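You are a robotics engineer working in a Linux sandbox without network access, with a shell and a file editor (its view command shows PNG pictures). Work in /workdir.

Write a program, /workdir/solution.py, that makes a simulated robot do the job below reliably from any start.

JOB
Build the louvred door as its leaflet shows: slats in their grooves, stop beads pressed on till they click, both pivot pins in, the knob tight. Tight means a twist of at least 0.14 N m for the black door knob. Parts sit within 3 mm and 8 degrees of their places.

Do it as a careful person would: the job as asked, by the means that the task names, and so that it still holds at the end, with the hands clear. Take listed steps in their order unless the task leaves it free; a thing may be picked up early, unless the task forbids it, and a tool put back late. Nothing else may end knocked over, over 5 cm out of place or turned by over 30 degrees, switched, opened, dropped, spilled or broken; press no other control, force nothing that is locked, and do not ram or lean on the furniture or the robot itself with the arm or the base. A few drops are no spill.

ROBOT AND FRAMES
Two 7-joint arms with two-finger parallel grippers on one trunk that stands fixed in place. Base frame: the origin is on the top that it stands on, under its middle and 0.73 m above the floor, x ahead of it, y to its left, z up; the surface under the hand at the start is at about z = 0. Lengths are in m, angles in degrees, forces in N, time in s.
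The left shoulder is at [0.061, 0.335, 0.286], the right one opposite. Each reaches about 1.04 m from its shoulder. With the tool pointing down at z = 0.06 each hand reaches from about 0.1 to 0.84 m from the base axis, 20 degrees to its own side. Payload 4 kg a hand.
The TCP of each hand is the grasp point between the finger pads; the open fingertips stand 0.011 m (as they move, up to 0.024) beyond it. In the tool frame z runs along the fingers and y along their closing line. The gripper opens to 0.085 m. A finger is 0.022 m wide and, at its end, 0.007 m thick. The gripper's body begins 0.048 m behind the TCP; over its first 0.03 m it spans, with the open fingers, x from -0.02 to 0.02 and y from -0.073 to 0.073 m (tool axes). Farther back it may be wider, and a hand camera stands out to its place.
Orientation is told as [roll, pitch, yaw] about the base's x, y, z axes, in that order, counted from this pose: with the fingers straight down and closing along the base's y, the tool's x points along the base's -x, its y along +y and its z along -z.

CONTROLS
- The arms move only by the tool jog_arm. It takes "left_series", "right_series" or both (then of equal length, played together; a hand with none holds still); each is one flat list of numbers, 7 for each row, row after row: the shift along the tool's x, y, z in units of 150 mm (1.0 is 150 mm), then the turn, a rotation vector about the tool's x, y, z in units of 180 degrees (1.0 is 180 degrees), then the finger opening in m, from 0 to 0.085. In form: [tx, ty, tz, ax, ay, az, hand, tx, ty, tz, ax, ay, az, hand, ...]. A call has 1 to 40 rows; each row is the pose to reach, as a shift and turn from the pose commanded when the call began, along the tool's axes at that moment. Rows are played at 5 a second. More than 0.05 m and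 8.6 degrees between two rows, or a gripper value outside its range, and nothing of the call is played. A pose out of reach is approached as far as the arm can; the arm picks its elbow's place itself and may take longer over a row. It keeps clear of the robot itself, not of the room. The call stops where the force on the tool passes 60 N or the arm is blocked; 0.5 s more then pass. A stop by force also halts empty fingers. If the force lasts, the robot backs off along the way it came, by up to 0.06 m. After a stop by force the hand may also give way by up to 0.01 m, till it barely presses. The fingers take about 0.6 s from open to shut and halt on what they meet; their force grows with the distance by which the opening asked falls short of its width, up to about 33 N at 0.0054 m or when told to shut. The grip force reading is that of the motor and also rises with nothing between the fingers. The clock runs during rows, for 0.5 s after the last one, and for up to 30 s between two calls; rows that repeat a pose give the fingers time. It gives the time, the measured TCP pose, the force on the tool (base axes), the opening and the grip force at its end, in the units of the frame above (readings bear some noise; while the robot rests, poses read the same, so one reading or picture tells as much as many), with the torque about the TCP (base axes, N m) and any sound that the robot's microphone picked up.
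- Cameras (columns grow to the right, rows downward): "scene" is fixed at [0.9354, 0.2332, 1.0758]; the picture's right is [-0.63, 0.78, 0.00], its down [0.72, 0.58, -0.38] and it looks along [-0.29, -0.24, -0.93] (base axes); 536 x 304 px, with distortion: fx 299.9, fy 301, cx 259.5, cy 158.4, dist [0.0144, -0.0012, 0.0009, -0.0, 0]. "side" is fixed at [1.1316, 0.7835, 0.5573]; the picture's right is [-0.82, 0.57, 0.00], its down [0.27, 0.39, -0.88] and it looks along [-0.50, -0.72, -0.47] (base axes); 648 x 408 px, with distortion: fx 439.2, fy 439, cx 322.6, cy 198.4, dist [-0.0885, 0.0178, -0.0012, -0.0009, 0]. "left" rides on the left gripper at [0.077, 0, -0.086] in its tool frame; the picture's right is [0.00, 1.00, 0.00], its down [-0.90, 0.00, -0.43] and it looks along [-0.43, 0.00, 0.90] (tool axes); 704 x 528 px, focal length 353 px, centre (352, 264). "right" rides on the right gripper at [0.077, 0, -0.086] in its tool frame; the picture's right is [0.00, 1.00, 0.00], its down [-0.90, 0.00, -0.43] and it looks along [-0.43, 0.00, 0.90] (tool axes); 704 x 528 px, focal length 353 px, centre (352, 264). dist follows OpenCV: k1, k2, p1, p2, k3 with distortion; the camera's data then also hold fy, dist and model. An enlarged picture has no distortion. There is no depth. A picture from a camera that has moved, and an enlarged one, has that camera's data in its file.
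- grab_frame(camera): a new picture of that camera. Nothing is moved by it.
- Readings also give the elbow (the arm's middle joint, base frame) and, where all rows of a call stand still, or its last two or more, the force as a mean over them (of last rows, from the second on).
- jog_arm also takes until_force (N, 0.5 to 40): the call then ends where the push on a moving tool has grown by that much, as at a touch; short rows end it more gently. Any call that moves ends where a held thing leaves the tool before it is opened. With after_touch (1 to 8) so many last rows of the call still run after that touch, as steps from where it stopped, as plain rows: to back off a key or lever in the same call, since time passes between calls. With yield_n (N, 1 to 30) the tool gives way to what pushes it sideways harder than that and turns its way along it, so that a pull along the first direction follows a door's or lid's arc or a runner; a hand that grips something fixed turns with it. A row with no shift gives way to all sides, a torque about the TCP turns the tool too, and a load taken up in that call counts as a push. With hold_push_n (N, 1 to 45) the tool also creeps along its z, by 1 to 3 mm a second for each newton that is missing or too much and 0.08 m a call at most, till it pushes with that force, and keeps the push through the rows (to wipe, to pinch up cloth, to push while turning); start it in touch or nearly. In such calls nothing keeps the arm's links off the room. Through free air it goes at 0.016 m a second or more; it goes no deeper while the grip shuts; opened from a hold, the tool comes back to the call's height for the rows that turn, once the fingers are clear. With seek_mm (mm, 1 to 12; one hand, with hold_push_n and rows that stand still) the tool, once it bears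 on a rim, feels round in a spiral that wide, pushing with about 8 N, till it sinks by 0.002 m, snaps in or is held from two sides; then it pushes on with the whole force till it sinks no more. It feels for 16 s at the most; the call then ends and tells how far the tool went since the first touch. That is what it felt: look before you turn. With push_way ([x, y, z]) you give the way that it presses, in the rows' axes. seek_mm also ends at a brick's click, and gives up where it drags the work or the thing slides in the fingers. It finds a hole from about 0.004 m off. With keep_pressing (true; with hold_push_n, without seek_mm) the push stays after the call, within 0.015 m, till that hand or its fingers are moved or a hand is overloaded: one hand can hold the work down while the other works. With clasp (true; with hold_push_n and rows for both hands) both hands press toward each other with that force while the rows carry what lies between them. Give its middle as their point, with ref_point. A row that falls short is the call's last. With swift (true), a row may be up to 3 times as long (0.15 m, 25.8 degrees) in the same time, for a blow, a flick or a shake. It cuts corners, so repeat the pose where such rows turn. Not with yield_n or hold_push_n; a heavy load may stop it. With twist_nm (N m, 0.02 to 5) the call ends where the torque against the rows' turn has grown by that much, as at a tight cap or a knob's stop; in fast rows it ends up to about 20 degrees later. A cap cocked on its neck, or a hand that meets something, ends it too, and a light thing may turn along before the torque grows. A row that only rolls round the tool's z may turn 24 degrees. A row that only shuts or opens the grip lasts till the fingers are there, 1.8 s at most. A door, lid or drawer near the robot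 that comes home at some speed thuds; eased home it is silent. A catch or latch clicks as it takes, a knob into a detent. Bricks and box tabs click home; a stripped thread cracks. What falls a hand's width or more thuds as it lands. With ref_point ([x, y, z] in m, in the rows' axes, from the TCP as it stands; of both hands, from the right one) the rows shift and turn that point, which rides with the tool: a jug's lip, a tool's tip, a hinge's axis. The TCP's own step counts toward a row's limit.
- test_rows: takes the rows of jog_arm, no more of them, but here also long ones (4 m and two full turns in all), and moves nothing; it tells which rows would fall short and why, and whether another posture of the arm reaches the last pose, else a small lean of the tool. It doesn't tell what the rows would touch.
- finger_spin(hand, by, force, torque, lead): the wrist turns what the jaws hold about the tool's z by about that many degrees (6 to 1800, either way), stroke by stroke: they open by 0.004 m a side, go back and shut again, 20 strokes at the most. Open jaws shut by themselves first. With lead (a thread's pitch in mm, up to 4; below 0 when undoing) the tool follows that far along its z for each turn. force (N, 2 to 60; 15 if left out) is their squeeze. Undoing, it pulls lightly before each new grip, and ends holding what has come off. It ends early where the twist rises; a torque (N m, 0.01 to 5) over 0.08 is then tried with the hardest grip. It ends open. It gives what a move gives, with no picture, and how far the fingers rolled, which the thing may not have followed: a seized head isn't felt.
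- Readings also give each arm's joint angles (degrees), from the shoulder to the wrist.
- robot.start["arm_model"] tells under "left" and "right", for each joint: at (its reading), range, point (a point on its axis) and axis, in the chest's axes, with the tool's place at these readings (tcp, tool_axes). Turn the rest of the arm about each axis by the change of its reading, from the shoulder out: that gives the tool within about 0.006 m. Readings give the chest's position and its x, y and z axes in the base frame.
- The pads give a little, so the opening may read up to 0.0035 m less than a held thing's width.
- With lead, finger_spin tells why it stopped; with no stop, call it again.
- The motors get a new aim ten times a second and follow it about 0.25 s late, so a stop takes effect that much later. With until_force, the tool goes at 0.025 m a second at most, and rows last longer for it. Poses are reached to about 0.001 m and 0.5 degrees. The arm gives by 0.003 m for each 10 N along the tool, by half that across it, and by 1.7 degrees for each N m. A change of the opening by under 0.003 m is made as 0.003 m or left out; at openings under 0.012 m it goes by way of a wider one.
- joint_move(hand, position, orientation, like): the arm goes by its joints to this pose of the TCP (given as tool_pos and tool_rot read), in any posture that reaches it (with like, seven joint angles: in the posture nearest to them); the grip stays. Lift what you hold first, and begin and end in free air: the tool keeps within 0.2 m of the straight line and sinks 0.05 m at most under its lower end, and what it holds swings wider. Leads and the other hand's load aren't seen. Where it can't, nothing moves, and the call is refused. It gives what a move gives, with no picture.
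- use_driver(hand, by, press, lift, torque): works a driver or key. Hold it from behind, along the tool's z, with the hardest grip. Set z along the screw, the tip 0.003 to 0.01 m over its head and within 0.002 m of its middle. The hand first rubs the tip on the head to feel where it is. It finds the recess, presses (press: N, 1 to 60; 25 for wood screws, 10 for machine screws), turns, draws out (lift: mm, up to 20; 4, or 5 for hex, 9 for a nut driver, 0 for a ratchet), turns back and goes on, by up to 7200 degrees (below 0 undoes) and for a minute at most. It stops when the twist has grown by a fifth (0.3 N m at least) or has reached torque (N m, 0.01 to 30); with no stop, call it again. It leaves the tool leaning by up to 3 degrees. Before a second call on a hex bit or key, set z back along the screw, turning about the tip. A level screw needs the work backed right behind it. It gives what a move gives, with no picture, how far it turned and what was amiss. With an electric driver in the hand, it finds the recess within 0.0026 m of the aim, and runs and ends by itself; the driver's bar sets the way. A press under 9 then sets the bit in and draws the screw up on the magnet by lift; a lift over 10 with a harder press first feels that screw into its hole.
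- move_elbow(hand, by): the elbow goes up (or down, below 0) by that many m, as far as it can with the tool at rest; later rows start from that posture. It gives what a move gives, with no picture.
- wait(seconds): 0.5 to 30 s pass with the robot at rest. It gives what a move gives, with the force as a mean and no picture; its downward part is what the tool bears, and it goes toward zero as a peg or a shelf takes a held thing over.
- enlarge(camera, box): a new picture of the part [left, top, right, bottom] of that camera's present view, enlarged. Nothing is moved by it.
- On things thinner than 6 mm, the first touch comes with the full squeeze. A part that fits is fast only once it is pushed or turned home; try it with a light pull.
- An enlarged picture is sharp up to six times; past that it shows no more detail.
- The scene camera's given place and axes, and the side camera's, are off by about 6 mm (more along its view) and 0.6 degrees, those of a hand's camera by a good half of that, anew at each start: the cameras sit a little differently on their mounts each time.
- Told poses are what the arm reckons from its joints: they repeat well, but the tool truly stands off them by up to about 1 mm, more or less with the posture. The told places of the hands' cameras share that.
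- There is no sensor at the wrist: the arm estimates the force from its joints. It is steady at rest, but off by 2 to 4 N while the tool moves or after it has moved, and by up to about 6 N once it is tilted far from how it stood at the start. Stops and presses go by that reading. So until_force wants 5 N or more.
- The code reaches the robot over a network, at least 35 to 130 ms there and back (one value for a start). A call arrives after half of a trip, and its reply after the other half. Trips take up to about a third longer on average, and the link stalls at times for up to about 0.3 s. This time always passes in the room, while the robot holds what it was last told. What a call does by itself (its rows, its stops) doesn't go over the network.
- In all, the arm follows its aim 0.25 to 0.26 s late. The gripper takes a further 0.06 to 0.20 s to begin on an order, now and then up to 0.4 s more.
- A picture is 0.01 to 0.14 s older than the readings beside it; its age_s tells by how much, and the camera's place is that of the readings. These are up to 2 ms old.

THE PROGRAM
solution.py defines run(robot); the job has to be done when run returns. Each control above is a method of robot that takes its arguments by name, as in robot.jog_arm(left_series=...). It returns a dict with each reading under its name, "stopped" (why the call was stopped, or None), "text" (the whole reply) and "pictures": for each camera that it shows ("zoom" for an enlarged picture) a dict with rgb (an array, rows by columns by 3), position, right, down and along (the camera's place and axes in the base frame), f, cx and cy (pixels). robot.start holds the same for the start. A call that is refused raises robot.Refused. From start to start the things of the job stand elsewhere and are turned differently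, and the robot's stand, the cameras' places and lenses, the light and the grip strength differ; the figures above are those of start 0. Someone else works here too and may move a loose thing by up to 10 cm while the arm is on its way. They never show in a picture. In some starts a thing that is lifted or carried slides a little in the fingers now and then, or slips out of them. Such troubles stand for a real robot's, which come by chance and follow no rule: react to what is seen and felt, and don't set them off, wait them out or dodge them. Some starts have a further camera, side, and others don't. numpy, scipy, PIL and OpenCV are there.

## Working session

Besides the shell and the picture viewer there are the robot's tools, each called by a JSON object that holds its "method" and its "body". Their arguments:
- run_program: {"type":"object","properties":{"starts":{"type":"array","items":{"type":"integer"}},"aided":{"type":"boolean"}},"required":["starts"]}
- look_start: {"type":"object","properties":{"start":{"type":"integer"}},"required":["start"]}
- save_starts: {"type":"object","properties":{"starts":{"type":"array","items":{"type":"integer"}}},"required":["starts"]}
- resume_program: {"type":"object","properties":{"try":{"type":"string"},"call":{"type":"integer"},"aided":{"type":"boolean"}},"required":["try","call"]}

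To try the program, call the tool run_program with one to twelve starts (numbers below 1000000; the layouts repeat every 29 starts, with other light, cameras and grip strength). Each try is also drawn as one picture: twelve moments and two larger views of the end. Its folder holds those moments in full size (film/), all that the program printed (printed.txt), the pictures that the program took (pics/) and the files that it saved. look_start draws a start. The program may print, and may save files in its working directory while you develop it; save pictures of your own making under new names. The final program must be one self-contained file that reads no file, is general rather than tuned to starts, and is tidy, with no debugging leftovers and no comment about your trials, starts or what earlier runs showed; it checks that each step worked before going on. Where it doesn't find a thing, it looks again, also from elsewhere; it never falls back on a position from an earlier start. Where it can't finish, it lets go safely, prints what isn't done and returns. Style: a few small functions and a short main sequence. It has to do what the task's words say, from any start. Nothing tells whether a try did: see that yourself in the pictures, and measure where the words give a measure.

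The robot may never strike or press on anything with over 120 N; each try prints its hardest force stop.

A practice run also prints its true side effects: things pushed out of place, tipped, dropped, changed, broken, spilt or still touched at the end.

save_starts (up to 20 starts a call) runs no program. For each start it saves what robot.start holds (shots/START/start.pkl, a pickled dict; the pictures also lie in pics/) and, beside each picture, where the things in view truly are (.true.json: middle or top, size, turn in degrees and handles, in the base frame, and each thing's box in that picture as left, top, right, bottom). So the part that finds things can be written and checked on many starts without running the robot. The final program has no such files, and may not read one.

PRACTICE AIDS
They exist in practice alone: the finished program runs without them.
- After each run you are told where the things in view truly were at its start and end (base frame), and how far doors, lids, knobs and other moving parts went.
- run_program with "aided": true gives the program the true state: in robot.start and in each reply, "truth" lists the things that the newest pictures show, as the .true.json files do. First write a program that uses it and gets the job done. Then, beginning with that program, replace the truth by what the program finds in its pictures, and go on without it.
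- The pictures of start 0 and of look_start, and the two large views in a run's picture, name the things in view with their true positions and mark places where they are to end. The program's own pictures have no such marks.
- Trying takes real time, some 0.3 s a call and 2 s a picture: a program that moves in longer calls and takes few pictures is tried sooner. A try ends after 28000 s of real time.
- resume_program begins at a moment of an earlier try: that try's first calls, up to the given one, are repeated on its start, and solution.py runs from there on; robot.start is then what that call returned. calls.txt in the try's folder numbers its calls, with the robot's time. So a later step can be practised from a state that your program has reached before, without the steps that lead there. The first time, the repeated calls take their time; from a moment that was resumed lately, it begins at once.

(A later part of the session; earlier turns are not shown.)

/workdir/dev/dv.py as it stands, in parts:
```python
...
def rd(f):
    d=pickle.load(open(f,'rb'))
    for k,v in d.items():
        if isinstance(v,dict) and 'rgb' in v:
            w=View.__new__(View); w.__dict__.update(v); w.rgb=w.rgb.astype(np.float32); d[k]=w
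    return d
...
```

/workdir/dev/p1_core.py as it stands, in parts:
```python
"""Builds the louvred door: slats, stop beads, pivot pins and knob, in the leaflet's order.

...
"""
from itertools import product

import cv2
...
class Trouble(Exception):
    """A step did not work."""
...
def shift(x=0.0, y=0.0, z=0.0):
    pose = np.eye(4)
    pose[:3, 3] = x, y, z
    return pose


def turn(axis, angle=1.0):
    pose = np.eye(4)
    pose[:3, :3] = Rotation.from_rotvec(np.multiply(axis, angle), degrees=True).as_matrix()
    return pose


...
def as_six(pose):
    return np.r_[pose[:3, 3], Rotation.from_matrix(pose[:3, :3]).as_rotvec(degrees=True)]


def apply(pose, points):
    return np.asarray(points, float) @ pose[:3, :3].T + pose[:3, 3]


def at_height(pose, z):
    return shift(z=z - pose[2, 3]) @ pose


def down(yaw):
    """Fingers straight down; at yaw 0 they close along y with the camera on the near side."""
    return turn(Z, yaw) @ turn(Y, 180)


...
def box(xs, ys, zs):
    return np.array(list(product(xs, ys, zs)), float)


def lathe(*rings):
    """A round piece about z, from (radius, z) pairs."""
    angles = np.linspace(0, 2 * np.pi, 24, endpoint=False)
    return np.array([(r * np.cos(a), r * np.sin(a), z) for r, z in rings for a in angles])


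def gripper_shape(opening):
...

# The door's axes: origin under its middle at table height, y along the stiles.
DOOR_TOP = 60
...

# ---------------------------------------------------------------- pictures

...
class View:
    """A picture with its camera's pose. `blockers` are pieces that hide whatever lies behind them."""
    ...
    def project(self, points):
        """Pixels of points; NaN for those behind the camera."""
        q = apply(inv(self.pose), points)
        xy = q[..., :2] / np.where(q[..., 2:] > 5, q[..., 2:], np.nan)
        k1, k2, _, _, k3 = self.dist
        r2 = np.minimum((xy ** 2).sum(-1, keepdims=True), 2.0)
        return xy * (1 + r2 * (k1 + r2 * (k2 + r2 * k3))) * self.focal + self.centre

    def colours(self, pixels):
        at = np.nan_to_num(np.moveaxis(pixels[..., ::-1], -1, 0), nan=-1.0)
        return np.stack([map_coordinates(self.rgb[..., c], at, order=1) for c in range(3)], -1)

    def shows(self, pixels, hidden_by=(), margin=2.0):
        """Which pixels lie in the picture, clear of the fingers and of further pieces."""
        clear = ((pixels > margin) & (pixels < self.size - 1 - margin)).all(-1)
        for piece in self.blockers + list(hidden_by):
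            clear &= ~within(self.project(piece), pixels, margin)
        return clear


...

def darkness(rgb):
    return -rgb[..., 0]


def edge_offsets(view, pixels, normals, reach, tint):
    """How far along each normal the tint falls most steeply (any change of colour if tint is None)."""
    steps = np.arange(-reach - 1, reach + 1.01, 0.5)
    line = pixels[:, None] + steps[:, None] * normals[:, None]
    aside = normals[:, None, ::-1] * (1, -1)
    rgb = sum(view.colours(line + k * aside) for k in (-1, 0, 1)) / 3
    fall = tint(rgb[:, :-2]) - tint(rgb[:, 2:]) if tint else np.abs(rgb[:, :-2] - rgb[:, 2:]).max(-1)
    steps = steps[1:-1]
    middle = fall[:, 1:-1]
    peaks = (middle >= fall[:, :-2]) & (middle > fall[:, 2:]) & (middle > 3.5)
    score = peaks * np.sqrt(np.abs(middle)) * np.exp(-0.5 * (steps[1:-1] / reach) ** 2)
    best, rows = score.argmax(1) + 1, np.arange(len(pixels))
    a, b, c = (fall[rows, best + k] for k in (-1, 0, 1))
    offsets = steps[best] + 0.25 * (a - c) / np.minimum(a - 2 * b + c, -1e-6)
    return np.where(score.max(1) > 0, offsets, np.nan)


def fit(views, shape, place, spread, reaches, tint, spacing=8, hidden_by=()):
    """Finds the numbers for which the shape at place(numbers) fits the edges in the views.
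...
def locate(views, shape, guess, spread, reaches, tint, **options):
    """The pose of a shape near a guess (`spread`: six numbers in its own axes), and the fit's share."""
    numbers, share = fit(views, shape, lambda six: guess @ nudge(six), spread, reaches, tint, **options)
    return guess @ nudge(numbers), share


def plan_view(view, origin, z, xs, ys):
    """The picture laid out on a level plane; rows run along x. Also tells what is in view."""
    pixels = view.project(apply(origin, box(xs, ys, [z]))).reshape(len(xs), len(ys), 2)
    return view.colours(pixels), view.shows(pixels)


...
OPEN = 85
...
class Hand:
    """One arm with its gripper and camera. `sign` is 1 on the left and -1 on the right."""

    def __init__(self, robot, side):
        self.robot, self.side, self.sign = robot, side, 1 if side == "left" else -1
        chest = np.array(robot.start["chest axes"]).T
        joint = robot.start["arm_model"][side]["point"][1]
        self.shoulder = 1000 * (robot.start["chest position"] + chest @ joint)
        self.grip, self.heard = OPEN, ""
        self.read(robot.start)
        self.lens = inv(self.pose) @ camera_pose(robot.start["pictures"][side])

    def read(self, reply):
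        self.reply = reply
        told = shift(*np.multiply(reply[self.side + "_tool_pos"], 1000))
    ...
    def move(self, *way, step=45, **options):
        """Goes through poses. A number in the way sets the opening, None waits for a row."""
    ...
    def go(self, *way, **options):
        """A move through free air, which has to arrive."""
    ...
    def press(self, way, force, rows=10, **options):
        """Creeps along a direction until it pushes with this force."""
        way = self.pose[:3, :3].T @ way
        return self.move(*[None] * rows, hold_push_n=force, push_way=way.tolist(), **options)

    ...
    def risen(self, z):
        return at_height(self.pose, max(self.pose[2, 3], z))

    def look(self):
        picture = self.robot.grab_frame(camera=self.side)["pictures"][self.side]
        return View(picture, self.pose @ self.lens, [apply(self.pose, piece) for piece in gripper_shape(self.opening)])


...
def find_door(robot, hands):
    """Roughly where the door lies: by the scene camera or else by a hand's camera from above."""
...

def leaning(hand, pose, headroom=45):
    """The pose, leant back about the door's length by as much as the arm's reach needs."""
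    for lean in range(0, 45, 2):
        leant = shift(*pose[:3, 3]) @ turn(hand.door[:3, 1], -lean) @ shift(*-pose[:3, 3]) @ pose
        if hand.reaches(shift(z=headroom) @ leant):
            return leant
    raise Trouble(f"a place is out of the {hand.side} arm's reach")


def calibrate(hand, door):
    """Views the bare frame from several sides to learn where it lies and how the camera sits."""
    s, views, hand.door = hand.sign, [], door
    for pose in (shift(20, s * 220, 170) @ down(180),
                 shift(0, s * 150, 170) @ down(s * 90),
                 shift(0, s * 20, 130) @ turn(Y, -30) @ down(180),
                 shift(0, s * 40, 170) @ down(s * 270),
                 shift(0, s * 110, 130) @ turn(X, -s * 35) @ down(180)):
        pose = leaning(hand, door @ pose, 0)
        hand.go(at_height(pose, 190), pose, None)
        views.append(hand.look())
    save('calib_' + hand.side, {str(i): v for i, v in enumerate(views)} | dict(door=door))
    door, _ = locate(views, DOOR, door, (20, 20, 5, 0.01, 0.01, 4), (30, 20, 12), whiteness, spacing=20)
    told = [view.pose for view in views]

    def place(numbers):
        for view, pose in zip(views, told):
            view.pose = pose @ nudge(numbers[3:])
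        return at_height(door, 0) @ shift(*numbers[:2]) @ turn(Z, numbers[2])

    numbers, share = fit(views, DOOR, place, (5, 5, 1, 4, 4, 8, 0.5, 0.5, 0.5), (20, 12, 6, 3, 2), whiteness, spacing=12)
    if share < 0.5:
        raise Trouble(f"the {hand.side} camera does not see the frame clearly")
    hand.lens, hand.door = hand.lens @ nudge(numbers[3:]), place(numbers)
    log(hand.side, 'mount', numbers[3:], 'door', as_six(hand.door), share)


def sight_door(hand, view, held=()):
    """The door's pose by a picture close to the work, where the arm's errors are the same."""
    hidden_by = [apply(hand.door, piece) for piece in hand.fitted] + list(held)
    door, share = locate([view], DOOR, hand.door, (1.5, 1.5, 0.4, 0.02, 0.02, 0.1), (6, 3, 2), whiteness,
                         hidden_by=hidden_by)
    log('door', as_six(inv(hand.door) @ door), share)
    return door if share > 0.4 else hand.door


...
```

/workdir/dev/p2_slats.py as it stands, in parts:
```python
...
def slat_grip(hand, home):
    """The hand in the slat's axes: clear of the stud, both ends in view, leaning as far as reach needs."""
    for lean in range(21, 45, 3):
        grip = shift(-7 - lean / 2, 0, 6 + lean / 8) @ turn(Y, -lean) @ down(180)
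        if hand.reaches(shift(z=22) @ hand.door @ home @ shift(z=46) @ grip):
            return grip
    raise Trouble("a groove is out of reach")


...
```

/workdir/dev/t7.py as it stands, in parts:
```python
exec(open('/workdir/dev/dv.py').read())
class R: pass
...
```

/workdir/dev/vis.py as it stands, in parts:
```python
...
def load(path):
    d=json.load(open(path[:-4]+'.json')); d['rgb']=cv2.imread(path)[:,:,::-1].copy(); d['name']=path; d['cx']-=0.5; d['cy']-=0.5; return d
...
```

```bash
cd /workdir; rm dev/p2_slats.py dev/p3_beads.py dev/p4_knob.py
python - <<'E'
s=open('dev/p1_core.py').read()
# imports
s=s.replace("from itertools import product\n","from dataclasses import dataclass\nfrom itertools import product\n")
# shapes
a=s.index("# The door's axes: origin"); b=s.index("# ---------------------------------------------------------------- pictures")
s=s[:a]+'''def placed(pose, shape):
    return [apply(pose, piece) for piece in shape]


# The door's axes: origin under its middle at table height, y along the stiles.
BOARD_TOP, DOOR_TOP, BAY_Y = 12, 60, 96
STILE_CUTS = np.linspace(-208, 208, 9)
DOOR = ([box((s * 71, s * 103), ys, (26, DOOR_TOP)) for s in (-1, 1) for ys in zip(STILE_CUTS, STILE_CUTS[1:])]
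        + [box((-71, 71), (y - 16, y + 16), (26, DOOR_TOP)) for y in (-192, 0, 192)])
HALF_JIG = ([box((-900, 900), (0, 900), (-50, 0)), box((-110, 215), (0, 412), (0, BOARD_TOP)),
             box((-103, 103), (125, 155), (0, 26)), box((-30, 30), (208, 220), (0, 40)),
             box((99, 113), (316, 355), (0, 29)), box((-3, 3), (0, 3), (DOOR_TOP, 72))]
            + [box((x - 5, x + 5), (241, 421), (0, 22)) for x in (-85, 25)]
            + [box((s * 103, s * 115), (125, 155), (0, 40)) for s in (-1, 1)]
            + [box((162, 198), (y - 4, y + 4), (0, 19)) for y in (85, 165, 280, 360)]
            + [box((x - 3, x + 3), (y - 3, y + 3), (DOOR_TOP, 69)) for x in (-83, 83) for y in (41, 151)])
FIXTURES = DOOR + HALF_JIG + [piece * (1, -1, 1) for piece in HALF_JIG]
# The two pegs under a bead, in the axes of that bead when it is home.
PEGS = [lathe((2.5, -5.5), (2.5, 2), (1.6, 3.5)) + x * X for x in (-55, 55)]


'''+s[b:]
s=s.replace('''def darkness(rgb):
    return -rgb[..., 0]''','''def darkness(rgb):
    return rgb[..., 2] - 2.5 * rgb[..., 0]''')
s=s.replace('''    """How far along each normal the tint falls most steeply (any change of colour if tint is None)."""''','''    """How far along each normal the tint falls most steeply."""''')
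s=s.replace("tint(rgb[:, :-2]) - tint(rgb[:, 2:]) if tint else np.abs(rgb[:, :-2] - rgb[:, 2:]).max(-1)","tint(rgb[:, :-2]) - tint(rgb[:, 2:])")
s=s.replace('''    def __init__(self, robot, side):
        self.robot, self.side, self.sign = robot, side, 1 if side == "left" else -1
''','''    def __init__(self, robot, side, kit):
        self.robot, self.side, self.sign, self.kit = robot, side, 1 if side == "left" else -1, kit
        self.other = self.door = self.rest = None
''')
s=s.replace('''    """One arm with its gripper and camera. `sign` is 1 on the left and -1 on the right."""
''','''    """One arm with its gripper and camera.

    `sign` is 1 on the left and -1 on the right, `door` the door's pose as this arm reckons it
    and `rest` the pose in which it can put down what it holds.
    """
''')
s=s.replace('''        return View(picture, self.pose @ self.lens, [apply(self.pose, piece) for piece in gripper_shape(self.opening)])
''','''        fingers = [piece for hand in (self, self.other) for piece in placed(hand.pose, gripper_shape(hand.opening))]
        return View(picture, self.pose @ self.lens, fingers)
''')
s=s.replace('''    def look(self):''','''    def lift(self, z=140):
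        """Goes straight up, then turns to the usual attitude."""
        self.go(self.risen(z), shift(*self.risen(z)[:3, 3]) @ leaning(self, self.risen(z), attitude=down(180)))

    def holds(self):
        return self.grip == 0 and self.opening > 3

    def look(self):''')
a=s.index("def leaning("); b=s.index("def calibrate(")
s=s[:a]+'''def leaning(hand, pose, headroom=45):
    """The pose, leant back about the door's length by as much as the arm's reach needs."""
    for lean in range(0, 45, 2):
        leant = shift(*pose[:3, 3]) @ turn(hand.door[:3, 1], -lean) @ shift(*-pose[:3, 3]) @ pose
        if hand.reaches(shift(z=headroom) @ leant):
            return leant
    raise Trouble(f"a place is out of the {hand.side} arm's reach")


'''+s[b:]
s=s.replace("self.go(self.risen(z), shift(*self.risen(z)[:3, 3]) @ leaning(self, self.risen(z), attitude=down(180)))",
"""above = self.risen(z)
        self.go(self.risen(min(z, 95)), leaning(self, shift(*above[:3, 3]) @ down(180), 0))""")
a=s.index("def sight_door(")
s=s[:a]+'''def sight_door(hand, views, hidden_by=(), reaches=(10, 5, 2)):
    """The door's pose by pictures close to the work, where the arm's errors are the same."""
    hidden_by = fitted_pieces(hand) + list(hidden_by)
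    spread = np.array([1.5, 1.5, 0.4, 0.02, 0.02, 0.1]) * (reaches[0] / 10, reaches[0] / 10, 1, 1, 1, reaches[0] / 10)
    door, share = locate(views, DOOR, hand.door, spread, reaches, whiteness, hidden_by=hidden_by)
    log('door', as_six(inv(hand.door) @ door), share)
    if share < 0.5:
        return hand.door
    if norm(door[:2, 3] - hand.door[:2, 3]) > 2.5:
        yaw = as_six(inv(hand.door) @ door)[5]
        moved = shift(*door[:2, 3]) @ turn(Z, yaw) @ shift(*-hand.door[:2, 3])
        hand.door, hand.other.door = moved @ hand.door, moved @ hand.other.door
    return door


def park(hand):
    hand.lift()
    hand.go(OPEN, hand.door @ shift(-40, hand.sign * 420, 220) @ down(180))
'''
open('dev/p1_core.py','w').write(s)
E
cat > dev/p2_parts.py <<'E'


# ---------------------------------------------------------------- the parts and their places

@dataclass(eq=False)
class Kind:
    """A kind of part. In its own axes the fingers usually come from +z and close along y."""
    name: str
    shape: list
    tint: object
    patch: tuple    # its length and width, seen from above
    lies: list      # ways in which it may lie on the table
    turns: list     # turns that leave it looking the same
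    grips: list     # (hand's pose, cost) for taking it up wherever it lies


def grip_at(x, z, lean=0):
    return shift(x, 0, z) @ turn(Y, -lean) @ down(180)


def strip_grips(width, height):
    """Grips across a long strip: square to its faces if that can be, else at a slant."""
    grips = []
    for roll, x, lean in product(range(0, 180, 15), (0, -25, 25, -50, 50), (0, -12, 12, -24, 24)):
        top = (width * abs(np.sin(np.radians(roll))) + height * abs(np.cos(np.radians(roll)))) / 2
        square = roll % 90 == 0
        for rank, z in enumerate([top - 12] * (square and top > 8) + [-top - 2, 1.2 - top]):
            cost = 12 * (not square) + abs(x) / 10 + abs(lean) / 4 + 2 * rank
            grips.append((turn(X, roll) @ grip_at(x, z + abs(lean) / 6, lean), cost))
    return grips


FLIPS = [np.eye(4), turn(X, 180), turn(Y, 180), turn(Z, 180)]
SLAT = Kind("slat", [np.vstack([box((-77, 77), (-3, 3), (-14.5, 14.5)), box((-77, 77), (-1.5, 1.5), (-16, 16))])],
            whiteness, (154, 32), [turn(X, roll) for roll in (50, 90, 130)], FLIPS, strip_grips(6, 32))
BEAD = Kind("stop bead", [box((-78, 78), (-12, 12), (-5.5, 5.5))],
            greenness, (156, 24), [turn(X, roll) for roll in (0, 60, 120)], FLIPS, strip_grips(24, 11))
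# The pin's x runs from the middle of its collar to the tip of its plug.
PIN = Kind("pivot pin", placed(turn(Y, 90), [lathe((5, 2), (5, 24.5), (3.8, 26)), lathe((9, -2), (9, 2)),
                                             lathe((5, -2), (5, -19), (4, -20))]),
           whiteness, (36, 16), [np.eye(4), turn(Z, 180)], [turn(X, roll) for roll in range(0, 360, 15)],
           [(shift(-1.5) @ turn(Z, yaw) @ grip_at(0, -6, lean), yaw / 90 + abs(lean) / 4)
            for yaw in (0, 180) for lean in (0, -12, 12, -24, 24)])
# The knob's z runs from its stem to its crown.
KNOB = Kind("knob", [lathe((9, -16), (9, -2)), lathe((9, -2), (16, 2.5), (16, 12), (12, 16))],
            darkness, (34, 32), FLIPS[:2] + [turn(Z, yaw) @ turn(Y, 70) for yaw in range(0, 360, 45)],
            [turn(Z, yaw) for yaw in range(0, 360, 15)],
            [(grip_at(0, 7, lean) @ shift(z=10), abs(lean) / 6) for lean in range(-36, 73, 6)]
            + [(turn(X, 180) @ grip_at(0, 6 + lean / 8, lean), 10) for lean in range(0, 43, 6)])


@dataclass(eq=False)
class Spot:
    """A place for a part, in the door's axes, on the side of the hand with this sign."""
    kind: Kind
    sign: int
    pose: np.ndarray
    in_door: bool
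    filled: bool


def lay_out_kit():
    kit = [Spot(KNOB, 0, shift(z=DOOR_TOP + 16), True, False)]
    for s in (1, -1):
        inward = turn(Z, -s * 90)
        pairs = [(SLAT, shift(-30, s * (256 + 30 * k), 28),
                  shift(0, s * BAY_Y + (k - 2.5) * 23.86, 43.3) @ turn(X, -38)) for k in range(6)]
        pairs += [(BEAD, shift(180, s * y, 24.5) @ inward, shift(x, s * BAY_Y, 65.5) @ inward)
                  for y, x in ((125, -83), (320, 83))]
        pairs += [(PIN, shift(106, s * 337, 29) @ inward, shift(90.5, s * 210, 43) @ inward)]
        for kind, rack, home in pairs:
            kit += [Spot(kind, s, rack, False, True), Spot(kind, s, home, True, False)]
    return kit


def spots(hand, kind):
    return [spot for spot in hand.kit if spot.kind is kind and spot.sign in (0, hand.sign)]


def fitted_pieces(hand):
    return [piece for spot in hand.kit if spot.in_door and spot.filled
            for piece in placed(hand.door @ spot.pose, spot.kind.shape)]


def lies_at(hand, spot, part):
    offsets = (as_six(inv(hand.door @ spot.pose) @ part @ turned) for turned in spot.kind.turns)
    return any(norm(offset[:3]) < 5 and norm(offset[3:]) < 14 for offset in offsets)


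# ---------------------------------------------------------------- searching for a part

def look_around(hand, x, y):
    """Pictures of a place on the table from three sides."""
    views = []
    hand.lift()
    for yaw in (90, 180, 270):
        hand.go(OPEN, leaning(hand, hand.door @ shift(x, y, 190) @ down(yaw), 0))
        views.append(hand.look())
    hand.lift()
    sight_door(hand, views, reaches=(30, 15, 6, 2))
    return views


def patches(view, door, kind):
    """Even patches of a part's colour and size, as poses on a level 30 mm above the table."""
    xs, ys = np.arange(-170.0, 450), np.arange(-620.0, 620)
    rgb, seen = plan_view(view, door, 30, xs, ys)
    tint = kind.tint(rgb)
    tint -= cv2.morphologyEx(tint, cv2.MORPH_GRADIENT, np.ones((3, 3)))
    found = []
    for level in np.linspace(np.median(tint[seen]), tint[seen].max(), 32)[3:]:
        for contour in cv2.findContours(np.uint8((tint > level) & seen), cv2.RETR_LIST, cv2.CHAIN_APPROX_SIMPLE)[0]:
            (j, i), sides, angle = cv2.minAreaRect(contour)
            length, width = np.sort(sides)[::-1] / kind.patch
            solid = cv2.contourArea(contour) > 0.55 * sides[0] * sides[1]
            if 0.55 < length < 1.6 and 0.3 < width < 1.5 and solid:
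                pose = door @ shift(xs[0] + i, ys[0] + j, 30) @ turn(Z, 90 * (sides[0] > sides[1]) - angle)
                if all(norm(pose[:3, 3] - other[:3, 3]) > 6 for other in found):
                    found.append(pose)
    return found


def guesses(views, door, kind):
    """Poses in which a part could make one of the patches."""
    for view in views:
        for patch in patches(view, door, kind):
            ray = patch[:3, 3] - view.pose[:3, 3]
            for z, lie in product((18, 42, 66), kind.lies):
                yield shift(*ray * (z - 30) / ray[2]) @ patch @ lie


def likeness(hand, views, kind, part):
    """From 0 to 1: whether a fitted outline is filled as that part would be, and is no known thing."""
    x, y, z = np.abs((inv(hand.door) @ part)[:3, 3])
    in_frame = 30 < z < DOOR_TOP and x < 103 and y < 208 and (x > 71 or y < 16 or y > 176)
    if in_frame or not -3 < part[2, 3] < 110 or any(
            spot.filled and spot.kind is kind and lies_at(hand, spot, part) for spot in hand.kit):
        return 0.0
    corners = kind.shape[0 if kind is PIN else -1]
    inside = corners.mean(0) + 0.7 * np.ptp(corners, axis=0) * (box(np.linspace(0, 1, 9), *[np.linspace(0, 1, 5)] * 2) - 0.5)
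    pixels = [view.project(apply(part, inside)) for view in views]
    tints = np.concatenate([kind.tint(view.colours(p))[view.shows(p)] for view, p in zip(views, pixels)] + [[-1e3]])
    table = np.mean([np.median(kind.tint(view.rgb[:250])) for view in views])
    return float(np.mean(tints > table + 35))


def find_in(hand, views, kind):
    """The likeliest pose of a stray part in the pictures, with a score from 0 to 1."""
    def refined(candidates, spread, reaches, spacing):
        fits = [locate(views, kind.shape, pose, spread, reaches, kind.tint, spacing=spacing) for pose in candidates]
        return sorted(((share * likeness(hand, views, kind, pose), pose) for pose, share in fits), key=lambda f: -f[0])

    spread = (8, 8, 8, 20, 8, 5) if kind is not KNOB else (8, 8, 8, 10, 10, 0.01)
    rough = refined(guesses(views, hand.door, kind), spread, (14, 7), 10)[:10]
    free = [hand.door @ spot.pose for spot in spots(hand, kind) if not spot.filled]
    fine = refined([pose for _, pose in rough] + free, spread, (7, 4, 2, 2), 4)
    return fine[0]


def search(hand, kind, places):
    """Looks round each of the places, given on the left of the door's axes, until the part is found."""
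    for x, y in places:
        views = look_around(hand, x, hand.sign * y)
        save(f'search_{hand.reply["time"]:.0f}', {str(i): v for i, v in enumerate(views)} | dict(door=hand.door, kind=kind.name, side=hand.side, filled=[s.filled for s in hand.kit]))
        score, part = find_in(hand, views, kind)
        log('search', kind.name, x, y, as_six(inv(hand.door) @ part), score)
        if score > 0.45:
            return part
    return None


# ---------------------------------------------------------------- taking a part up

def clearance(hand, pose, opening):
    """How far the fingers and the camera stay from the fixtures and from the parts in their places."""
    pieces = FIXTURES + [piece for spot in hand.kit if spot.filled for piece in placed(spot.pose, spot.kind.shape)]
    low, high = (np.array([extreme(piece, axis=0) for piece in pieces]) for extreme in (np.min, np.max))
    corners = np.array(gripper_shape(opening) + [box((55, 100), (-25, 25), (-135, -105))])
    points = apply(inv(hand.door) @ pose, ((corners[:, :, None] + corners[:, None]) / 2).reshape(-1, 1, 3))
    return np.maximum(low - points, points - high).max(-1).min()


def jaw_gap(kind, grip):
    return np.ptp(apply(inv(grip), np.vstack(kind.shape))[:, 1]) + 11


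def choose_grip(hand, kind, part, grips, steepest=48):
    """The best of the grips that is within reach and has room, or None."""
    options = []
    for (grip, cost), turned in product(grips, kind.turns):
        pose = part @ turned @ grip
        tilt = np.degrees(np.arccos(np.clip(-pose[2, 2], -1, 1)))
        if tilt < steepest and pose[0, 0] > -0.7 and hand.reaches(shift(z=45) @ pose):
            options.append((cost + tilt / 6 - 3 * pose[0, 0], turned @ grip))
    best, chosen = np.inf, None
    for cost, grip in sorted(options, key=lambda option: option[0]):
        if cost < best:
            room = clearance(hand, part @ grip, jaw_gap(kind, grip))
            if room > 0.3 and cost + 3 * max(0, 4 - room) < best:
                best, chosen = cost + 3 * max(0, 4 - room), grip
    return chosen


def pick(hand, kind, part, grip):
    """Looks at a part from close by and grips it. Returns the part's pose in the hand."""
    near = part @ grip @ shift(z=-42)
    hand.go(hand.risen(110), jaw_gap(kind, grip), at_height(near, max(110, near[2, 3])), near)

    def place(n):
        return shift(*part[:3, 3] + n[:3]) @ turn(Z, n[3]) @ shift(*-part[:3, 3]) @ part @ turn(X, n[4])

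    view = hand.look()
    numbers, share = fit([view], kind.shape, place, (3, 3, 0.4, 1.5, 1), (12, 6, 2), kind.tint, spacing=4)
    log('pick', kind.name, numbers, share)
    save(f'pick_{hand.reply["time"]:.0f}', dict(view=view, part=part, found=place(numbers), kind=kind.name))
    if share < 0.45:
        raise Trouble(f"a {kind.name} is not where it was")
    part = place(numbers)
    goal = part @ grip
    hand.go(goal @ shift(z=-18))
    hand.move(goal, None, step=6, until_force=12)
    if norm(hand.pose[:3, 3] - goal[:3, 3]) > 3.5:
        raise Trouble(f"the fingers met something beside a {kind.name}")
    hand.move(0)
    log('grip', hand.opening, as_six(inv(goal) @ hand.pose))
    if not hand.holds():
        raise Trouble(f"the fingers missed a {kind.name}")
    hand.rest = goal
    return min((inv(hand.pose) @ part @ turned for turned in kind.turns), key=lambda held: held[1, 1] + held[2, 2])


def put_down(hand):
    hand.go(hand.risen(120), at_height(hand.rest, 120), shift(z=25) @ hand.rest)
    hand.move(shift(z=-2) @ hand.rest, step=4, until_force=8)
    hand.move(hand.opening + 12, None, None)


def take_over(hand, pose):
    """The other hand takes what this one holds, at a pose in which its fingers lie level."""
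    helper = hand.other
    helper.go(pose @ shift(z=-45), pose, step=25)
    helper.move(0)
    log('taken', helper.opening, helper.force)
    if not helper.holds():
        raise Trouble("a part was lost between the hands")
    helper.rest = helper.door @ shift(0, helper.sign * BAY_Y, DOOR_TOP) @ down(180)
    hand.move(hand.opening + 24, None, None)
    hand.go(hand.pose @ shift(z=-70), step=25)


def meeting(hand):
    """Where the hands meet: x points at the other hand. Also gives that hand's attitude there."""
    return shift(hand.door[0, 3] - 30, 0, 260) @ turn(Z, -hand.sign * 90), turn(Y, 90) @ down(0)


def regrip(hand, kind, held, grip):
    """Changes the grip on a strip while the other hand holds it by one end."""
    part, level = meeting(hand)
    end = shift(58) @ level
    rolls = [part, part @ turn(X, -hand.sign * 90)]

    def ease(choice):
        offer = choice[0] @ choice[1] @ inv(held)
        return hand.sign * (offer[1, 3] / 200 - offer[1, 2] / 2) - offer[2, 2]

    rolled, flip = max(product(rolls, FLIPS), key=ease)
    hand.other.go(50, rolled @ end @ shift(z=-130))
    hand.go(rolled @ flip @ inv(held))
    take_over(hand, rolled @ end)
    hand.other.go(part @ end)
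    views = []
    for pose in (shift(z=70) @ shift(*part[:3, 3]) @ down(180), part @ grip @ shift(z=-60)):
        hand.go(OPEN, pose)
        views.append(hand.look())
    found, share = locate(views, kind.shape, part, (4, 3, 3, 2, 3, 2), (24, 12, 6, 2), kind.tint, spacing=5)
    log('regrip', as_six(inv(part) @ found), share)
    save(f'regrip_{hand.reply["time"]:.0f}', {str(i): v for i, v in enumerate(views)} | dict(part=part, found=found, kind=kind.name))
    held = pick(hand, kind, found, grip)
    hand.other.move(40, None, None)
    hand.other.go(hand.other.pose @ shift(z=-130))
    park(hand.other)
    return held


def take_stray(hand, kind, part, loose_grip, grip):
    """Takes up a part that lies astray and brings it into the grip that its step needs."""
    held = pick(hand, kind, part, loose_grip)
    if kind is not PIN:
        hand.rest = hand.door @ shift(0, hand.sign * BAY_Y, DOOR_TOP) @ shift(-held[0, 3]) @ down(180)
    hand.lift()
    across, along = abs(held[1, 1]), abs(held[1, 2])
    if kind is PIN or kind is BEAD and across > 0.99:
        return held
    if max(across, along) < 0.99:
        raise Trouble(f"a {kind.name} has to be laid flat first")
    return regrip(hand, kind, held, grip)


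def fetch(hand, kind, grip, stray):
    """Takes up the stray part if there is room for the fingers, else the next one from the rack."""
    racks = [spot for spot in spots(hand, kind) if not spot.in_door]
    loose_grip = None if stray is None else choose_grip(hand, kind, stray, kind.grips)
    if loose_grip is not None:
        held = take_stray(hand, kind, stray, loose_grip, grip)
        empty = next(spot for spot in racks if not spot.filled)
        hand.rest = hand.door @ empty.pose @ inv(held)
        return held
    for spot in racks:
        if spot.filled:
            spot.filled, part = False, hand.door @ spot.pose
            return pick(hand, kind, part, inv(part) @ leaning(hand, part @ grip, 55))
    raise Trouble(f"a {kind.name} is lost or cannot be gripped")
E
cat > dev/p3_steps.py <<'E'


# ---------------------------------------------------------------- slats

def slat_grip(hand, home):
    """The hand in the slat's axes: clear of the stud, both ends in view, leaning as far as reach needs."""
    for lean in range(21, 45, 3):
        grip = grip_at(-7 - lean / 2, 6 + lean / 8, lean)
        if hand.reaches(shift(z=22) @ hand.door @ home @ shift(z=46) @ grip):
            return grip
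    raise Trouble("a groove is out of reach")


def slat_slid(view, slat):
    """Whether an end of the slat's top edge is not seen where it should be."""
    xs, offsets = np.arange(-8, 8, 0.25), []
    for end in (-1, 1):
        pixels = view.project(apply(slat, box(end * (77 + xs), (-0.8, 0, 0.8), [16]))).reshape(-1, 3, 2)
        rgb = view.colours(pixels).mean(1)
        steps = np.sqrt(np.abs(rgb[4:] - rgb[:-4]).mean(1)) * np.exp(-0.5 * (xs[2:-2] / 5) ** 2)
        offsets.append(xs[2 + steps.argmax()])
    log('ends', offsets)
    return np.abs(offsets).max() > 1.4


def place_slat(hand, spot, stray):
    """The slat goes in with its near end a little ahead, then slides home by its own weight."""
    home = spot.pose
    grip = slat_grip(hand, home)
    held = fetch(hand, SLAT, grip, stray)
    ready = hand.door @ home @ shift(1, 0, 46) @ turn(Y, -3) @ inv(held)
    hand.go(hand.risen(108), shift(z=22) @ ready, ready)
    view = hand.look()
    save(f'ready_{hand.reply["time"]:.0f}', dict(view=view, pose=hand.pose, held=held, door=hand.door))
    if not hand.holds() or slat_slid(view, hand.pose @ held):
        raise Trouble("a slat slid in the fingers")
    door = sight_door(hand, [view], placed(hand.pose @ held, SLAT.shape))
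    beside_rail = home[1, 3] - hand.sign * BAY_Y > 50
    last = 27.6 + 4 * beside_rail - min(apply(inv(held), [(-11, 0, 0), (11, 0, 0)])[:, 2])
    way = [door @ home @ shift(dx, 0, lift) @ turn(Y, -tilt) @ inv(held)
           for dx, lift, tilt in ((1, 37.5, 3), (-2, 36.5, 3), (-2, 31.5, 1.5), (0, last, 0))]
    hand.move(way[0], None, way[1], None, way[2], way[3], None, step=3, until_force=25)
    log('in', as_six(inv(way[3]) @ hand.pose), hand.force)
    if hand.reply["stopped"] or slat_slid(hand.look(), hand.pose @ held):
        hand.go(ready)
        raise Trouble("a slat caught on its grooves")
    hand.move(11, None, None)
    hand.go(door @ home @ shift(z=50) @ grip)


def check_slat(hand, spot):
    home = hand.door @ spot.pose
    pose = home @ turn(X, 22) @ shift(z=70) @ slat_grip(hand, spot.pose)
    hand.go(pose)
    home = home @ turn(X, -1.4)
    view = hand.look()
    found, share = locate([view], SLAT.shape, home, (0.7, 0.5, 3, 0.3, 2, 0.1), (8, 4, 2), whiteness,
                          spacing=4, hidden_by=fitted_pieces(hand))
    offset = as_six(inv(home) @ found)
    log('home', offset, share)
    save(f'out_{hand.reply["time"]:.0f}', dict(view=view, home=home))
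    if share < 0.5 or offset[2] > 5 or abs(offset[4]) > 3:
        raise Trouble("a slat is not home")


# ---------------------------------------------------------------- stop beads

def place_bead(hand, spot, stray):
    """Sets the bead on its two pegs and presses it down."""
    grip = grip_at(0, -3.5)
    home = hand.door @ spot.pose
    above = leaning(hand, home @ shift(z=25) @ grip, 15)
    hand.go(hand.risen(110), 50, shift(z=15) @ above, above)
    found, share = locate([hand.look()], PEGS, home, (2, 2, 0.4, 0.02, 0.02, 0.3), (8, 4, 2), woodiness, spacing=2)
    log('pegs', as_six(inv(home) @ found), share)
    home = found if share > 0.4 else home
    held = fetch(hand, BEAD, grip, stray)
    hand.go(hand.risen(92), home @ shift(z=28) @ inv(held), home @ shift(z=18) @ inv(held))
    view = hand.look()
    found, share = locate([view], BEAD.shape, hand.pose @ held, (3, 2, 3, 6, 4, 0.5), (24, 12, 6, 2), greenness, spacing=5)
    log('held', as_six(inv(hand.pose @ held) @ found), share, hand.opening)
    save(f'bead_{hand.reply["time"]:.0f}', dict(view=view, pose=hand.pose, held=held, door=hand.door))
    if not hand.holds() or share < 0.6:
        raise Trouble("a stop bead slid in the fingers")
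    held = inv(hand.pose) @ found
    hand.go(home @ shift(z=11) @ inv(held), step=3)
    hand.heard = ""
    hand.press(-Z, 7, 8)
    log('light', as_six(inv(home) @ hand.pose @ held), hand.force, hand.heard)
    if (inv(home) @ hand.pose @ held)[2, 3] > 4.5:
        hand.press(-Z, 25, 3, seek_mm=3)
    elif "snap" not in hand.heard:
        hand.press(-Z, 28)
    log('pressed', as_six(inv(home) @ hand.pose @ held), hand.force, hand.heard)
    hand.move(38, None)
    hand.go(shift(z=30) @ hand.pose)


def check_bead(hand, spot):
    """Presses the bead with the fingertips if it has not clicked, and sees that it lies flat."""
    home = hand.door @ spot.pose
    top = leaning(hand, home @ grip_at(0, 5.5), 25)
    clicked, hand.heard = "snap" in hand.heard, ""
    for pressed in (False, True):
        hand.go(50, shift(z=25) @ top)
        found, share = locate([hand.look()], BEAD.shape, home, (1.5, 1.5, 3, 3, 3, 0.5), (12, 6, 2), greenness, spacing=5)
        offset = as_six(inv(home) @ found)
        log('lies', offset, share, clicked, hand.heard)
        if share < 0.6 or norm(offset[:2]) > 4:
            break
        if (clicked or pressed) and offset[2] < 3.5 and abs(offset[4]) < 1.2:
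            return
        if not pressed:
            hand.go(0, None, None, shift(z=12) @ top)
            hand.press(-Z, 45, 15)
            hand.go(shift(z=25) @ top)
    raise Trouble("a stop bead is not home")


# ---------------------------------------------------------------- pivot pins

def place_pin(hand, spot, stray):
    """Starts the pin in its hole; the fingers leave no room to push it all the way."""
    held = fetch(hand, PIN, grip_at(-1.5, -6), stray)
    ready = hand.door @ spot.pose @ shift(-40) @ inv(held)
    hand.go(hand.risen(50), at_height(ready, max(hand.pose[2, 3], ready[2, 3])), ready)
    home = sight_door(hand, [hand.look()]) @ spot.pose
    if not hand.holds():
        raise Trouble("a pivot pin slid out of the fingers")
    hand.go(home @ shift(-28) @ inv(held), step=6)
    hand.move(home @ shift(-10) @ inv(held), None, step=2, until_force=8)
    log('in', as_six(inv(home) @ hand.pose @ held), hand.force)
    if (inv(home) @ hand.pose @ held)[0, 3] < -16:
        hand.go(ready)
        raise Trouble("a pivot pin met the rim of its hole")
    hand.move(30, None)
    hand.go(shift(z=25) @ hand.pose)


def pin_gap(hand, spot):
    """How far the pin's collar stands off the door."""
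    hand.go(hand.risen(70), 60, leaning(hand, hand.door @ spot.pose @ grip_at(-85, 30), 0))
    view = hand.look()
    home = sight_door(hand, [view]) @ spot.pose
    fits = [locate([view], PIN.shape[1:], home @ shift(-gap), (3, 0.5, 0.5, 0.01, 0.5, 0.5), (6, 3, 2), whiteness, spacing=3)
            for gap in (0, 5, 10, 15)]
    found, share = max(fits, key=lambda result: result[1])
    log('pin', as_six(inv(home) @ found), share)
    save(f'pin_{hand.reply["time"]:.0f}', dict(view=view, home=home, found=found))
    if share < 0.4:
        raise Trouble("a pivot pin is not in its hole")
    return -(inv(home) @ found)[0, 3]


def press_pins(left, right):
    """Pushes the two pins home against each other, since the jig slides under a push from one side."""
    homes = {hand: next(spot for spot in spots(hand, PIN) if spot.in_door) for hand in (left, right)}
    for force in (20, 42):
        ends = {hand: leaning(hand, hand.door @ spot.pose @ grip_at(-31, -7), 25) for hand, spot in homes.items()}
        inward = left.door[:3, 1] * -1
        for hand, end in ends.items():
            start = shift(*inward * hand.sign * -20) @ end
            hand.go(hand.risen(65), 0, shift(z=28) @ start, None, start)
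        for hand, end in ends.items():
            hand.move(end, None, step=4, until_force=30 if hand is right else 8)
        left.press(inward, force, 12)
        log('pushed', [as_six(inv(hand.door @ spot.pose) @ hand.pose)[:3] for hand, spot in homes.items()], left.force)
        for hand in homes:
            hand.go(shift(*inward * hand.sign * -12) @ hand.pose)
        if max([pin_gap(hand, spot) for hand, spot in homes.items()]) < 1.8:
            return
    raise Trouble("a pivot pin is not home")


# ---------------------------------------------------------------- knob

def find_knob(hands):
    for places in ([(170, 80)], [(170, 300), (0, 130), (0, 360)]):
        for hand in hands:
            knob = search(hand, KNOB, places)
            park(hand)
            if knob is not None:
                upright = min(KNOB.lies[:2], key=lambda lie: norm(lie[:3, 2] - knob[:3, 2]))
                return shift(*knob[:3, 3]) @ upright if norm(upright[:3, 2] - knob[:3, 2]) < 0.3 else knob
    raise Trouble("the knob is not to be seen")


def pick_knob(hands, knob):
    for hand in sorted(hands, key=lambda hand: norm(knob[:3, 3] - hand.shoulder)):
        grip = choose_grip(hand, KNOB, knob, KNOB.grips)
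        if grip is not None:
            held = pick(hand, KNOB, knob, grip)
            hand.lift()
            return hand, held
    raise Trouble("the knob cannot be gripped")


def clear_knob_away(hands):
    """Moves the knob to an emptied rack if it stands where the fingers need room for a bead or a pin."""
    knob = find_knob(hands)
    x, y, _ = (inv(hands[0].door) @ knob)[:3, 3]
    if min(np.hypot(x - a, abs(y) - b) for a, b in ((180, 125), (180, 320), (95, 235), (100, 280), (105, 335))) < 62:
        hand, held = pick_knob(hands, knob)
        goal = apply(hand.door, (-30, hand.sign * 330, BOARD_TOP + 16))
        hand.rest = shift(*goal - knob[:3, 3]) @ hand.rest
        put_down(hand)
        park(hand)


def turn_knob_over(hand, held):
    """Passes the knob, held by its stem, to the other hand. Returns its pose in that hand."""
    middle, level = meeting(hand)
    knob = middle @ turn(Y, 90)
    taken = grip_at(0, -1) @ turn(Z, 180)
    hand.other.go(54, knob @ taken @ shift(z=-130))
    offer = max((knob @ turned @ inv(held) for turned in KNOB.turns), key=lambda pose: pose[0, 0])
    hand.go(shift(0, hand.sign * 100, -30) @ shift(*middle[:3, 3]) @ down(180), offer)
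    take_over(hand, knob @ taken)
    park(hand)
    hand.other.lift()
    return inv(taken)


def start_knob(hands):
    """Sets the knob on the stud."""
    hand, held = pick_knob(hands, find_knob(hands))
    if held[2, 2] > 0:
        hand, held = hand.other, turn_knob_over(hand, held)
    home = hand.door @ spots(hand, KNOB)[0].pose
    grip = choose_grip(hand, KNOB, home @ shift(z=3), [(inv(held), 0)], steepest=80)
    if grip is None:
        raise Trouble("the stud is out of reach")
    home = home @ grip @ held
    hand.rest = shift(*apply(hand.door, (-30, hand.sign * 330, BOARD_TOP + 16)) - home[:3, 3]) @ home @ inv(held)
    hand.go(at_height(home @ inv(held), 130), home @ shift(z=24) @ inv(held))
    view = hand.look()
    found, share = locate([view], KNOB.shape, hand.pose @ held, (2, 1, 2, 3, 3, 0.01), (12, 6, 2), darkness, spacing=3)
    log('held', as_six(inv(hand.pose @ held) @ found), share, hand.opening)
    save(f'knob_{hand.reply["time"]:.0f}', dict(view=view, pose=hand.pose, held=held, door=hand.door))
    if not hand.holds() or share < 0.4:
        raise Trouble("the knob slid in the fingers")
    door = sight_door(hand, [view], placed(found, KNOB.shape))
    home, held = door @ inv(hand.door) @ home, held @ shift(*(inv(hand.pose @ held) @ found)[:3, 3])
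    hand.go(home @ shift(z=16) @ inv(held), step=4)
    hand.press(-Z, 6, 8)
    log('on', as_six(inv(home) @ hand.pose @ held), hand.force)
    if (inv(home) @ hand.pose @ held)[2, 3] > 7:
        hand.press(-Z, 8, 3, seek_mm=4)
        log('on', as_six(inv(home) @ hand.pose @ held), hand.force)
    if (inv(home) @ hand.pose @ held)[2, 3] > 7:
        raise Trouble("the knob does not go on the stud")
    hand.move(46, None, None)
    hand.go(hand.pose @ shift(z=-40))
    return hand


def sight_knob(hand):
    """The pose of the knob on its stud, by a picture from above."""
    home = hand.door @ spots(hand, KNOB)[0].pose
    hand.go(46, shift(*home[:3, 3]) @ grip_at(0, 35))
    view = hand.look()
    knob, share = locate([view], KNOB.shape, home @ shift(z=2), (1, 1, 2, 1, 1, 0.01), (10, 5, 2), darkness, spacing=3)
    log('knob', as_six(inv(home) @ knob), share)
    save(f'stud_{hand.reply["time"]:.0f}', dict(view=view, home=home, found=knob))
    if share < 0.6:
        raise Trouble("the knob is not on the stud")
    return sight_door(hand, [view], placed(knob, KNOB.shape)) @ spots(hand, KNOB)[0].pose


def fit_knob(hands):
    hand = start_knob(hands)
    home = sight_knob(hand)
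    hand.go(shift(*home[:3, 3]) @ grip_at(0, 0), step=15)
    for _ in range(6):
        hand.read(hand.robot.finger_spin(hand=hand.side, by=720, force=20, torque=KNOB_TORQUE, lead=1.0))
        log([l for l in hand.reply['text'].splitlines() if not l.startswith(('left_', 'right_', 'chest'))], as_six(inv(home) @ hand.pose)[:3])
        if hand.reply["stopped"]:
            break
    tight = "twist" in (hand.reply["stopped"] or "")
    hand.go(46, None, shift(z=35) @ hand.pose)
    sight_knob(hand)
    if not tight:
        raise Trouble("the knob does not get tight")
    spots(hand, KNOB)[0].filled = True
E
cat > dev/p4_main.py <<'E'


# ---------------------------------------------------------------- the job

KNOB_TORQUE = 0.22
WHERE_TO_LOOK = {SLAT: [(0, 230), (0, 100), (0, 380), (160, 230)],
                 BEAD: [(130, 180), (0, 100), (170, 330), (0, 330), (170, 0)],
                 PIN: [(100, 300), (180, 380), (-20, 330), (160, 130)]}


def stand_clear(hands):
    """Puts down what the hands hold and takes them out of the way."""
    for hand in sorted(hands, key=Hand.holds):
        try:
            if hand.holds() and hand.other.holds():
                hand.move(hand.opening + 20, None, None, hand.pose @ shift(z=-60))
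            elif hand.holds():
                hand.lift()
                put_down(hand)
            park(hand)
        except Trouble:
            hand.move(min(hand.opening + 12, OPEN), None, None, hand.risen(160))


def insist(hands, step, *args, tries=6):
    for left_over in reversed(range(tries)):
        try:
            log('==', step.__name__, [getattr(a, 'side', getattr(a, 'name', '')) for a in args], max(h.reply['time'] for h in hands))
            return step(*args)
        except Trouble as trouble:
            if not left_over:
                raise
            print(f"{trouble}; trying again")
            stand_clear(hands)


def fit_next(hand, kind, place, check):
    """Fits one more part of a kind on this hand's side, after finding any that went astray."""
    own = spots(hand, kind)
    goal, stray = next(spot for spot in own if spot.in_door and not spot.filled), None
    if sum(spot.filled for spot in own) < len(own) / 2:
        stray = search(hand, kind, WHERE_TO_LOOK[kind])
    there = [spot for spot in own if stray is not None and not spot.filled and lies_at(hand, spot, stray)]
    if there and there[0].in_door:
        goal = there[0]
    elif there:
        there[0].filled = True
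        place(hand, goal, None)
    else:
        place(hand, goal, stray)
    check(hand, goal)
    goal.filled = True


def fit_all(hands, kind, place, check):
    for hand in hands:
        for _ in range(len(spots(hand, kind)) // 2):
            insist(hands, fit_next, hand, kind, place, check)
        park(hand)


def build(robot, hands):
    door = find_door(robot, hands)
    for hand in hands:
        calibrate(hand, door)
        park(hand)
    keep(hands, 'calibrated')
    fit_all(hands, SLAT, place_slat, check_slat)
    keep(hands, 'slats')
    insist(hands, clear_knob_away, hands)
    fit_all(hands, BEAD, place_bead, check_bead)
    keep(hands, 'beads')
    fit_all(hands, PIN, place_pin, pin_gap)
    insist(hands, press_pins, *hands, tries=2)
    stand_clear(hands)
    keep(hands, 'pins')
    insist(hands, fit_knob, hands)


def run(robot):
    kit = lay_out_kit()
    left, right = hands = Hand(robot, "left", kit), Hand(robot, "right", kit)
    left.other, right.other = right, left
    try:
        build(robot, hands)
        print("The door is built.")
    except (Trouble, robot.Refused) as trouble:
        missing = [spot.kind.name for spot in kit if spot.in_door and not spot.filled]
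        print(f"Not finished: {trouble}. Not fitted:", {name: missing.count(name) for name in missing})
    if left.door is not None and right.door is not None:
        stand_clear(hands)
E
cat > dev/hook.py <<'E'


import pickle, time as _time
np.set_printoptions(precision=2, suppress=True, linewidth=200)
def log(*a): print(*[round(float(v), 2) if isinstance(v, (float, np.floating)) else v for v in a])
def save(name, d):
    d = dict(d)
    for k, v in d.items():
        if isinstance(v, View):
            d[k] = dict(v.__dict__); d[k]['rgb'] = v.rgb.astype(np.float16)
    pickle.dump(d, open(name + '.pkl', 'wb'))
_move = Hand.move
def _logged(self, *way, **kw):
    r = _move(self, *way, **kw)
    extra = [l for l in r['text'].split('\n') if not l.startswith(('left_', 'right_', 'time', 'chest', 'hardest press', 'left joints', 'right joints', 'stops so far', 'heard: snap'))]
    if extra or r['stopped']: print('   !', self.side, r['time'], extra, self.force, r[self.side + '_joint angles'])
    return r
Hand.move = _logged
def keep(hands, name='state'):
    print('KEEP', name, max(h.reply['time'] for h in hands))
    pickle.dump([(h.lens, h.door, h.grip, [s.filled for s in h.kit]) for h in hands], open(name + '.pkl', 'wb'))
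def restore(robot, path):
    st = pickle.load(open(path, 'rb')); s0 = pickle.load(open('/workdir/shots/0/start.pkl', 'rb'))
    robot.start.setdefault('arm_model', s0['arm_model'])
    robot.start['pictures'] = {**s0['pictures'], **robot.start.get('pictures', {})}
    kit = lay_out_kit()
    hands = [Hand(robot, 'left', kit), Hand(robot, 'right', kit)]
    hands[0].other, hands[1].other = hands[1], hands[0]
    for h, s in zip(hands, st): h.lens, h.door, h.grip = s[:3]
    for spot, f in zip(kit, st[0][3]): spot.filled = f
    return hands
E
cat >> dev/dv.py <<'E'
class FakeHand:
    def __init__(s,d):
        s.door=d['door']; s.side=d['side']; s.sign=1 if s.side=='left' else -1; s.kit=lay_out_kit()
        for sp,f in zip(s.kit,d['filled']): sp.filled=f
        s.shoulder=np.array([61,335*s.sign,286.]); s.other=s
    reaches=Hand.reaches
KINDS={k.name:k for k in (SLAT,BEAD,PIN,KNOB)}
E
cat > dev/t8.py <<'E'
exec(open('/workdir/dev/dv.py').read())
for s in (1,2,3,5):
    c=rd(f'/workdir/runs/015_start{s}/calib_left.pkl'); sv=rd(f'/workdir/runs/015_start{s}/survey_left.pkl')
    h=FakeHand(dict(door=sv['door'],side='left',filled=[]))
    views=[sv['view'],rd(f'/workdir/runs/015_start{s}/knob_near.pkl')['view']][:1 if s==5 else 2]
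    t=time.time(); print([len(patches(v,h.door,KNOB)) for v in views],time.time()-t)
    sc,p=find_in(h,views,KNOB); print(s,sc,as_six(inv(h.door)@p),time.time()-t)
    g=choose_grip(h,KNOB,p,KNOB.grips); print(None if g is None else as_six(inv(down(180))@shift(*-p[:3,3])@p@g),time.time()-t)
print(as_six(inv(meeting(h)[0]@turn(Y,90)@grip_at(0,-1)@turn(Z,180))@meeting(h)[0]@meeting(h)[1]))
E
python dev/t8.py
```

```text
Traceback (most recent call last):
  File "/workdir/dev/t8.py", line 1, in <module>
    exec(open('/workdir/dev/dv.py').read())
    ~~~~^^^^^^^^^^^^^^^^^^^^^^^^^^^^^^^^^^^
  File "<string>", line 4, in <module>
  File "<string>", line 478, in <module>
  File "<string>", line 470, in strip_grips
TypeError: can't multiply sequence by non-int of type 'numpy.bool'
```

```bash
cd /workdir; sed -i 's/\[top - 12\] \* (square and top > 8) + \[-top - 2, 1.2 - top\]/[top - 12, -top - 2, 1.2 - top][0 if square and top > 8 else 1:]/' dev/p2_parts.py; python dev/t8.py
```

```text
[19, 6] 0.9427335262298584
1 0.9712928987696956 [187.85  -7.45  27.63   0.04  -1.39 -44.97] 11.801243305206299
[ 1.11  0.02  2.92 -0.47  7.27 -0.12] 11.810604333877563
[15, 5] 0.843862771987915
2 0.988793671720501 [174.99  -0.42  25.83  -1.42  -1.63 -90.01] 9.76529312133789
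[ 2.09  0.1   2.78 -1.95 12.13 -0.08] 9.774539232254028
[11, 3] 0.9030354022979736
3 0.8899143045484509 [135.13  16.57  27.53  -0.48  -0.12 -90.  ] 7.632776260375977
[ 2.07  0.02  2.79 -0.39 11.77  0.04] 7.641175031661987
[15] 0.44591522216796875
5 0.995575221238938 [ 284.97 -103.58    6.48  149.08   96.88   -0.77] 4.42147970199585
[ -0.15  -0.42 -11.24 -10.65  42.58  22.25] 4.429029226303101
[ 0.  0. -1.  0. -0.  0.]
```

```bash
cd /workdir; cat dev/p[1-9]_*.py dev/hook.py > solution.py; python -m pyflakes solution.py 2>&1 | head
```

```text
python3.13: No module named pyflakes
```

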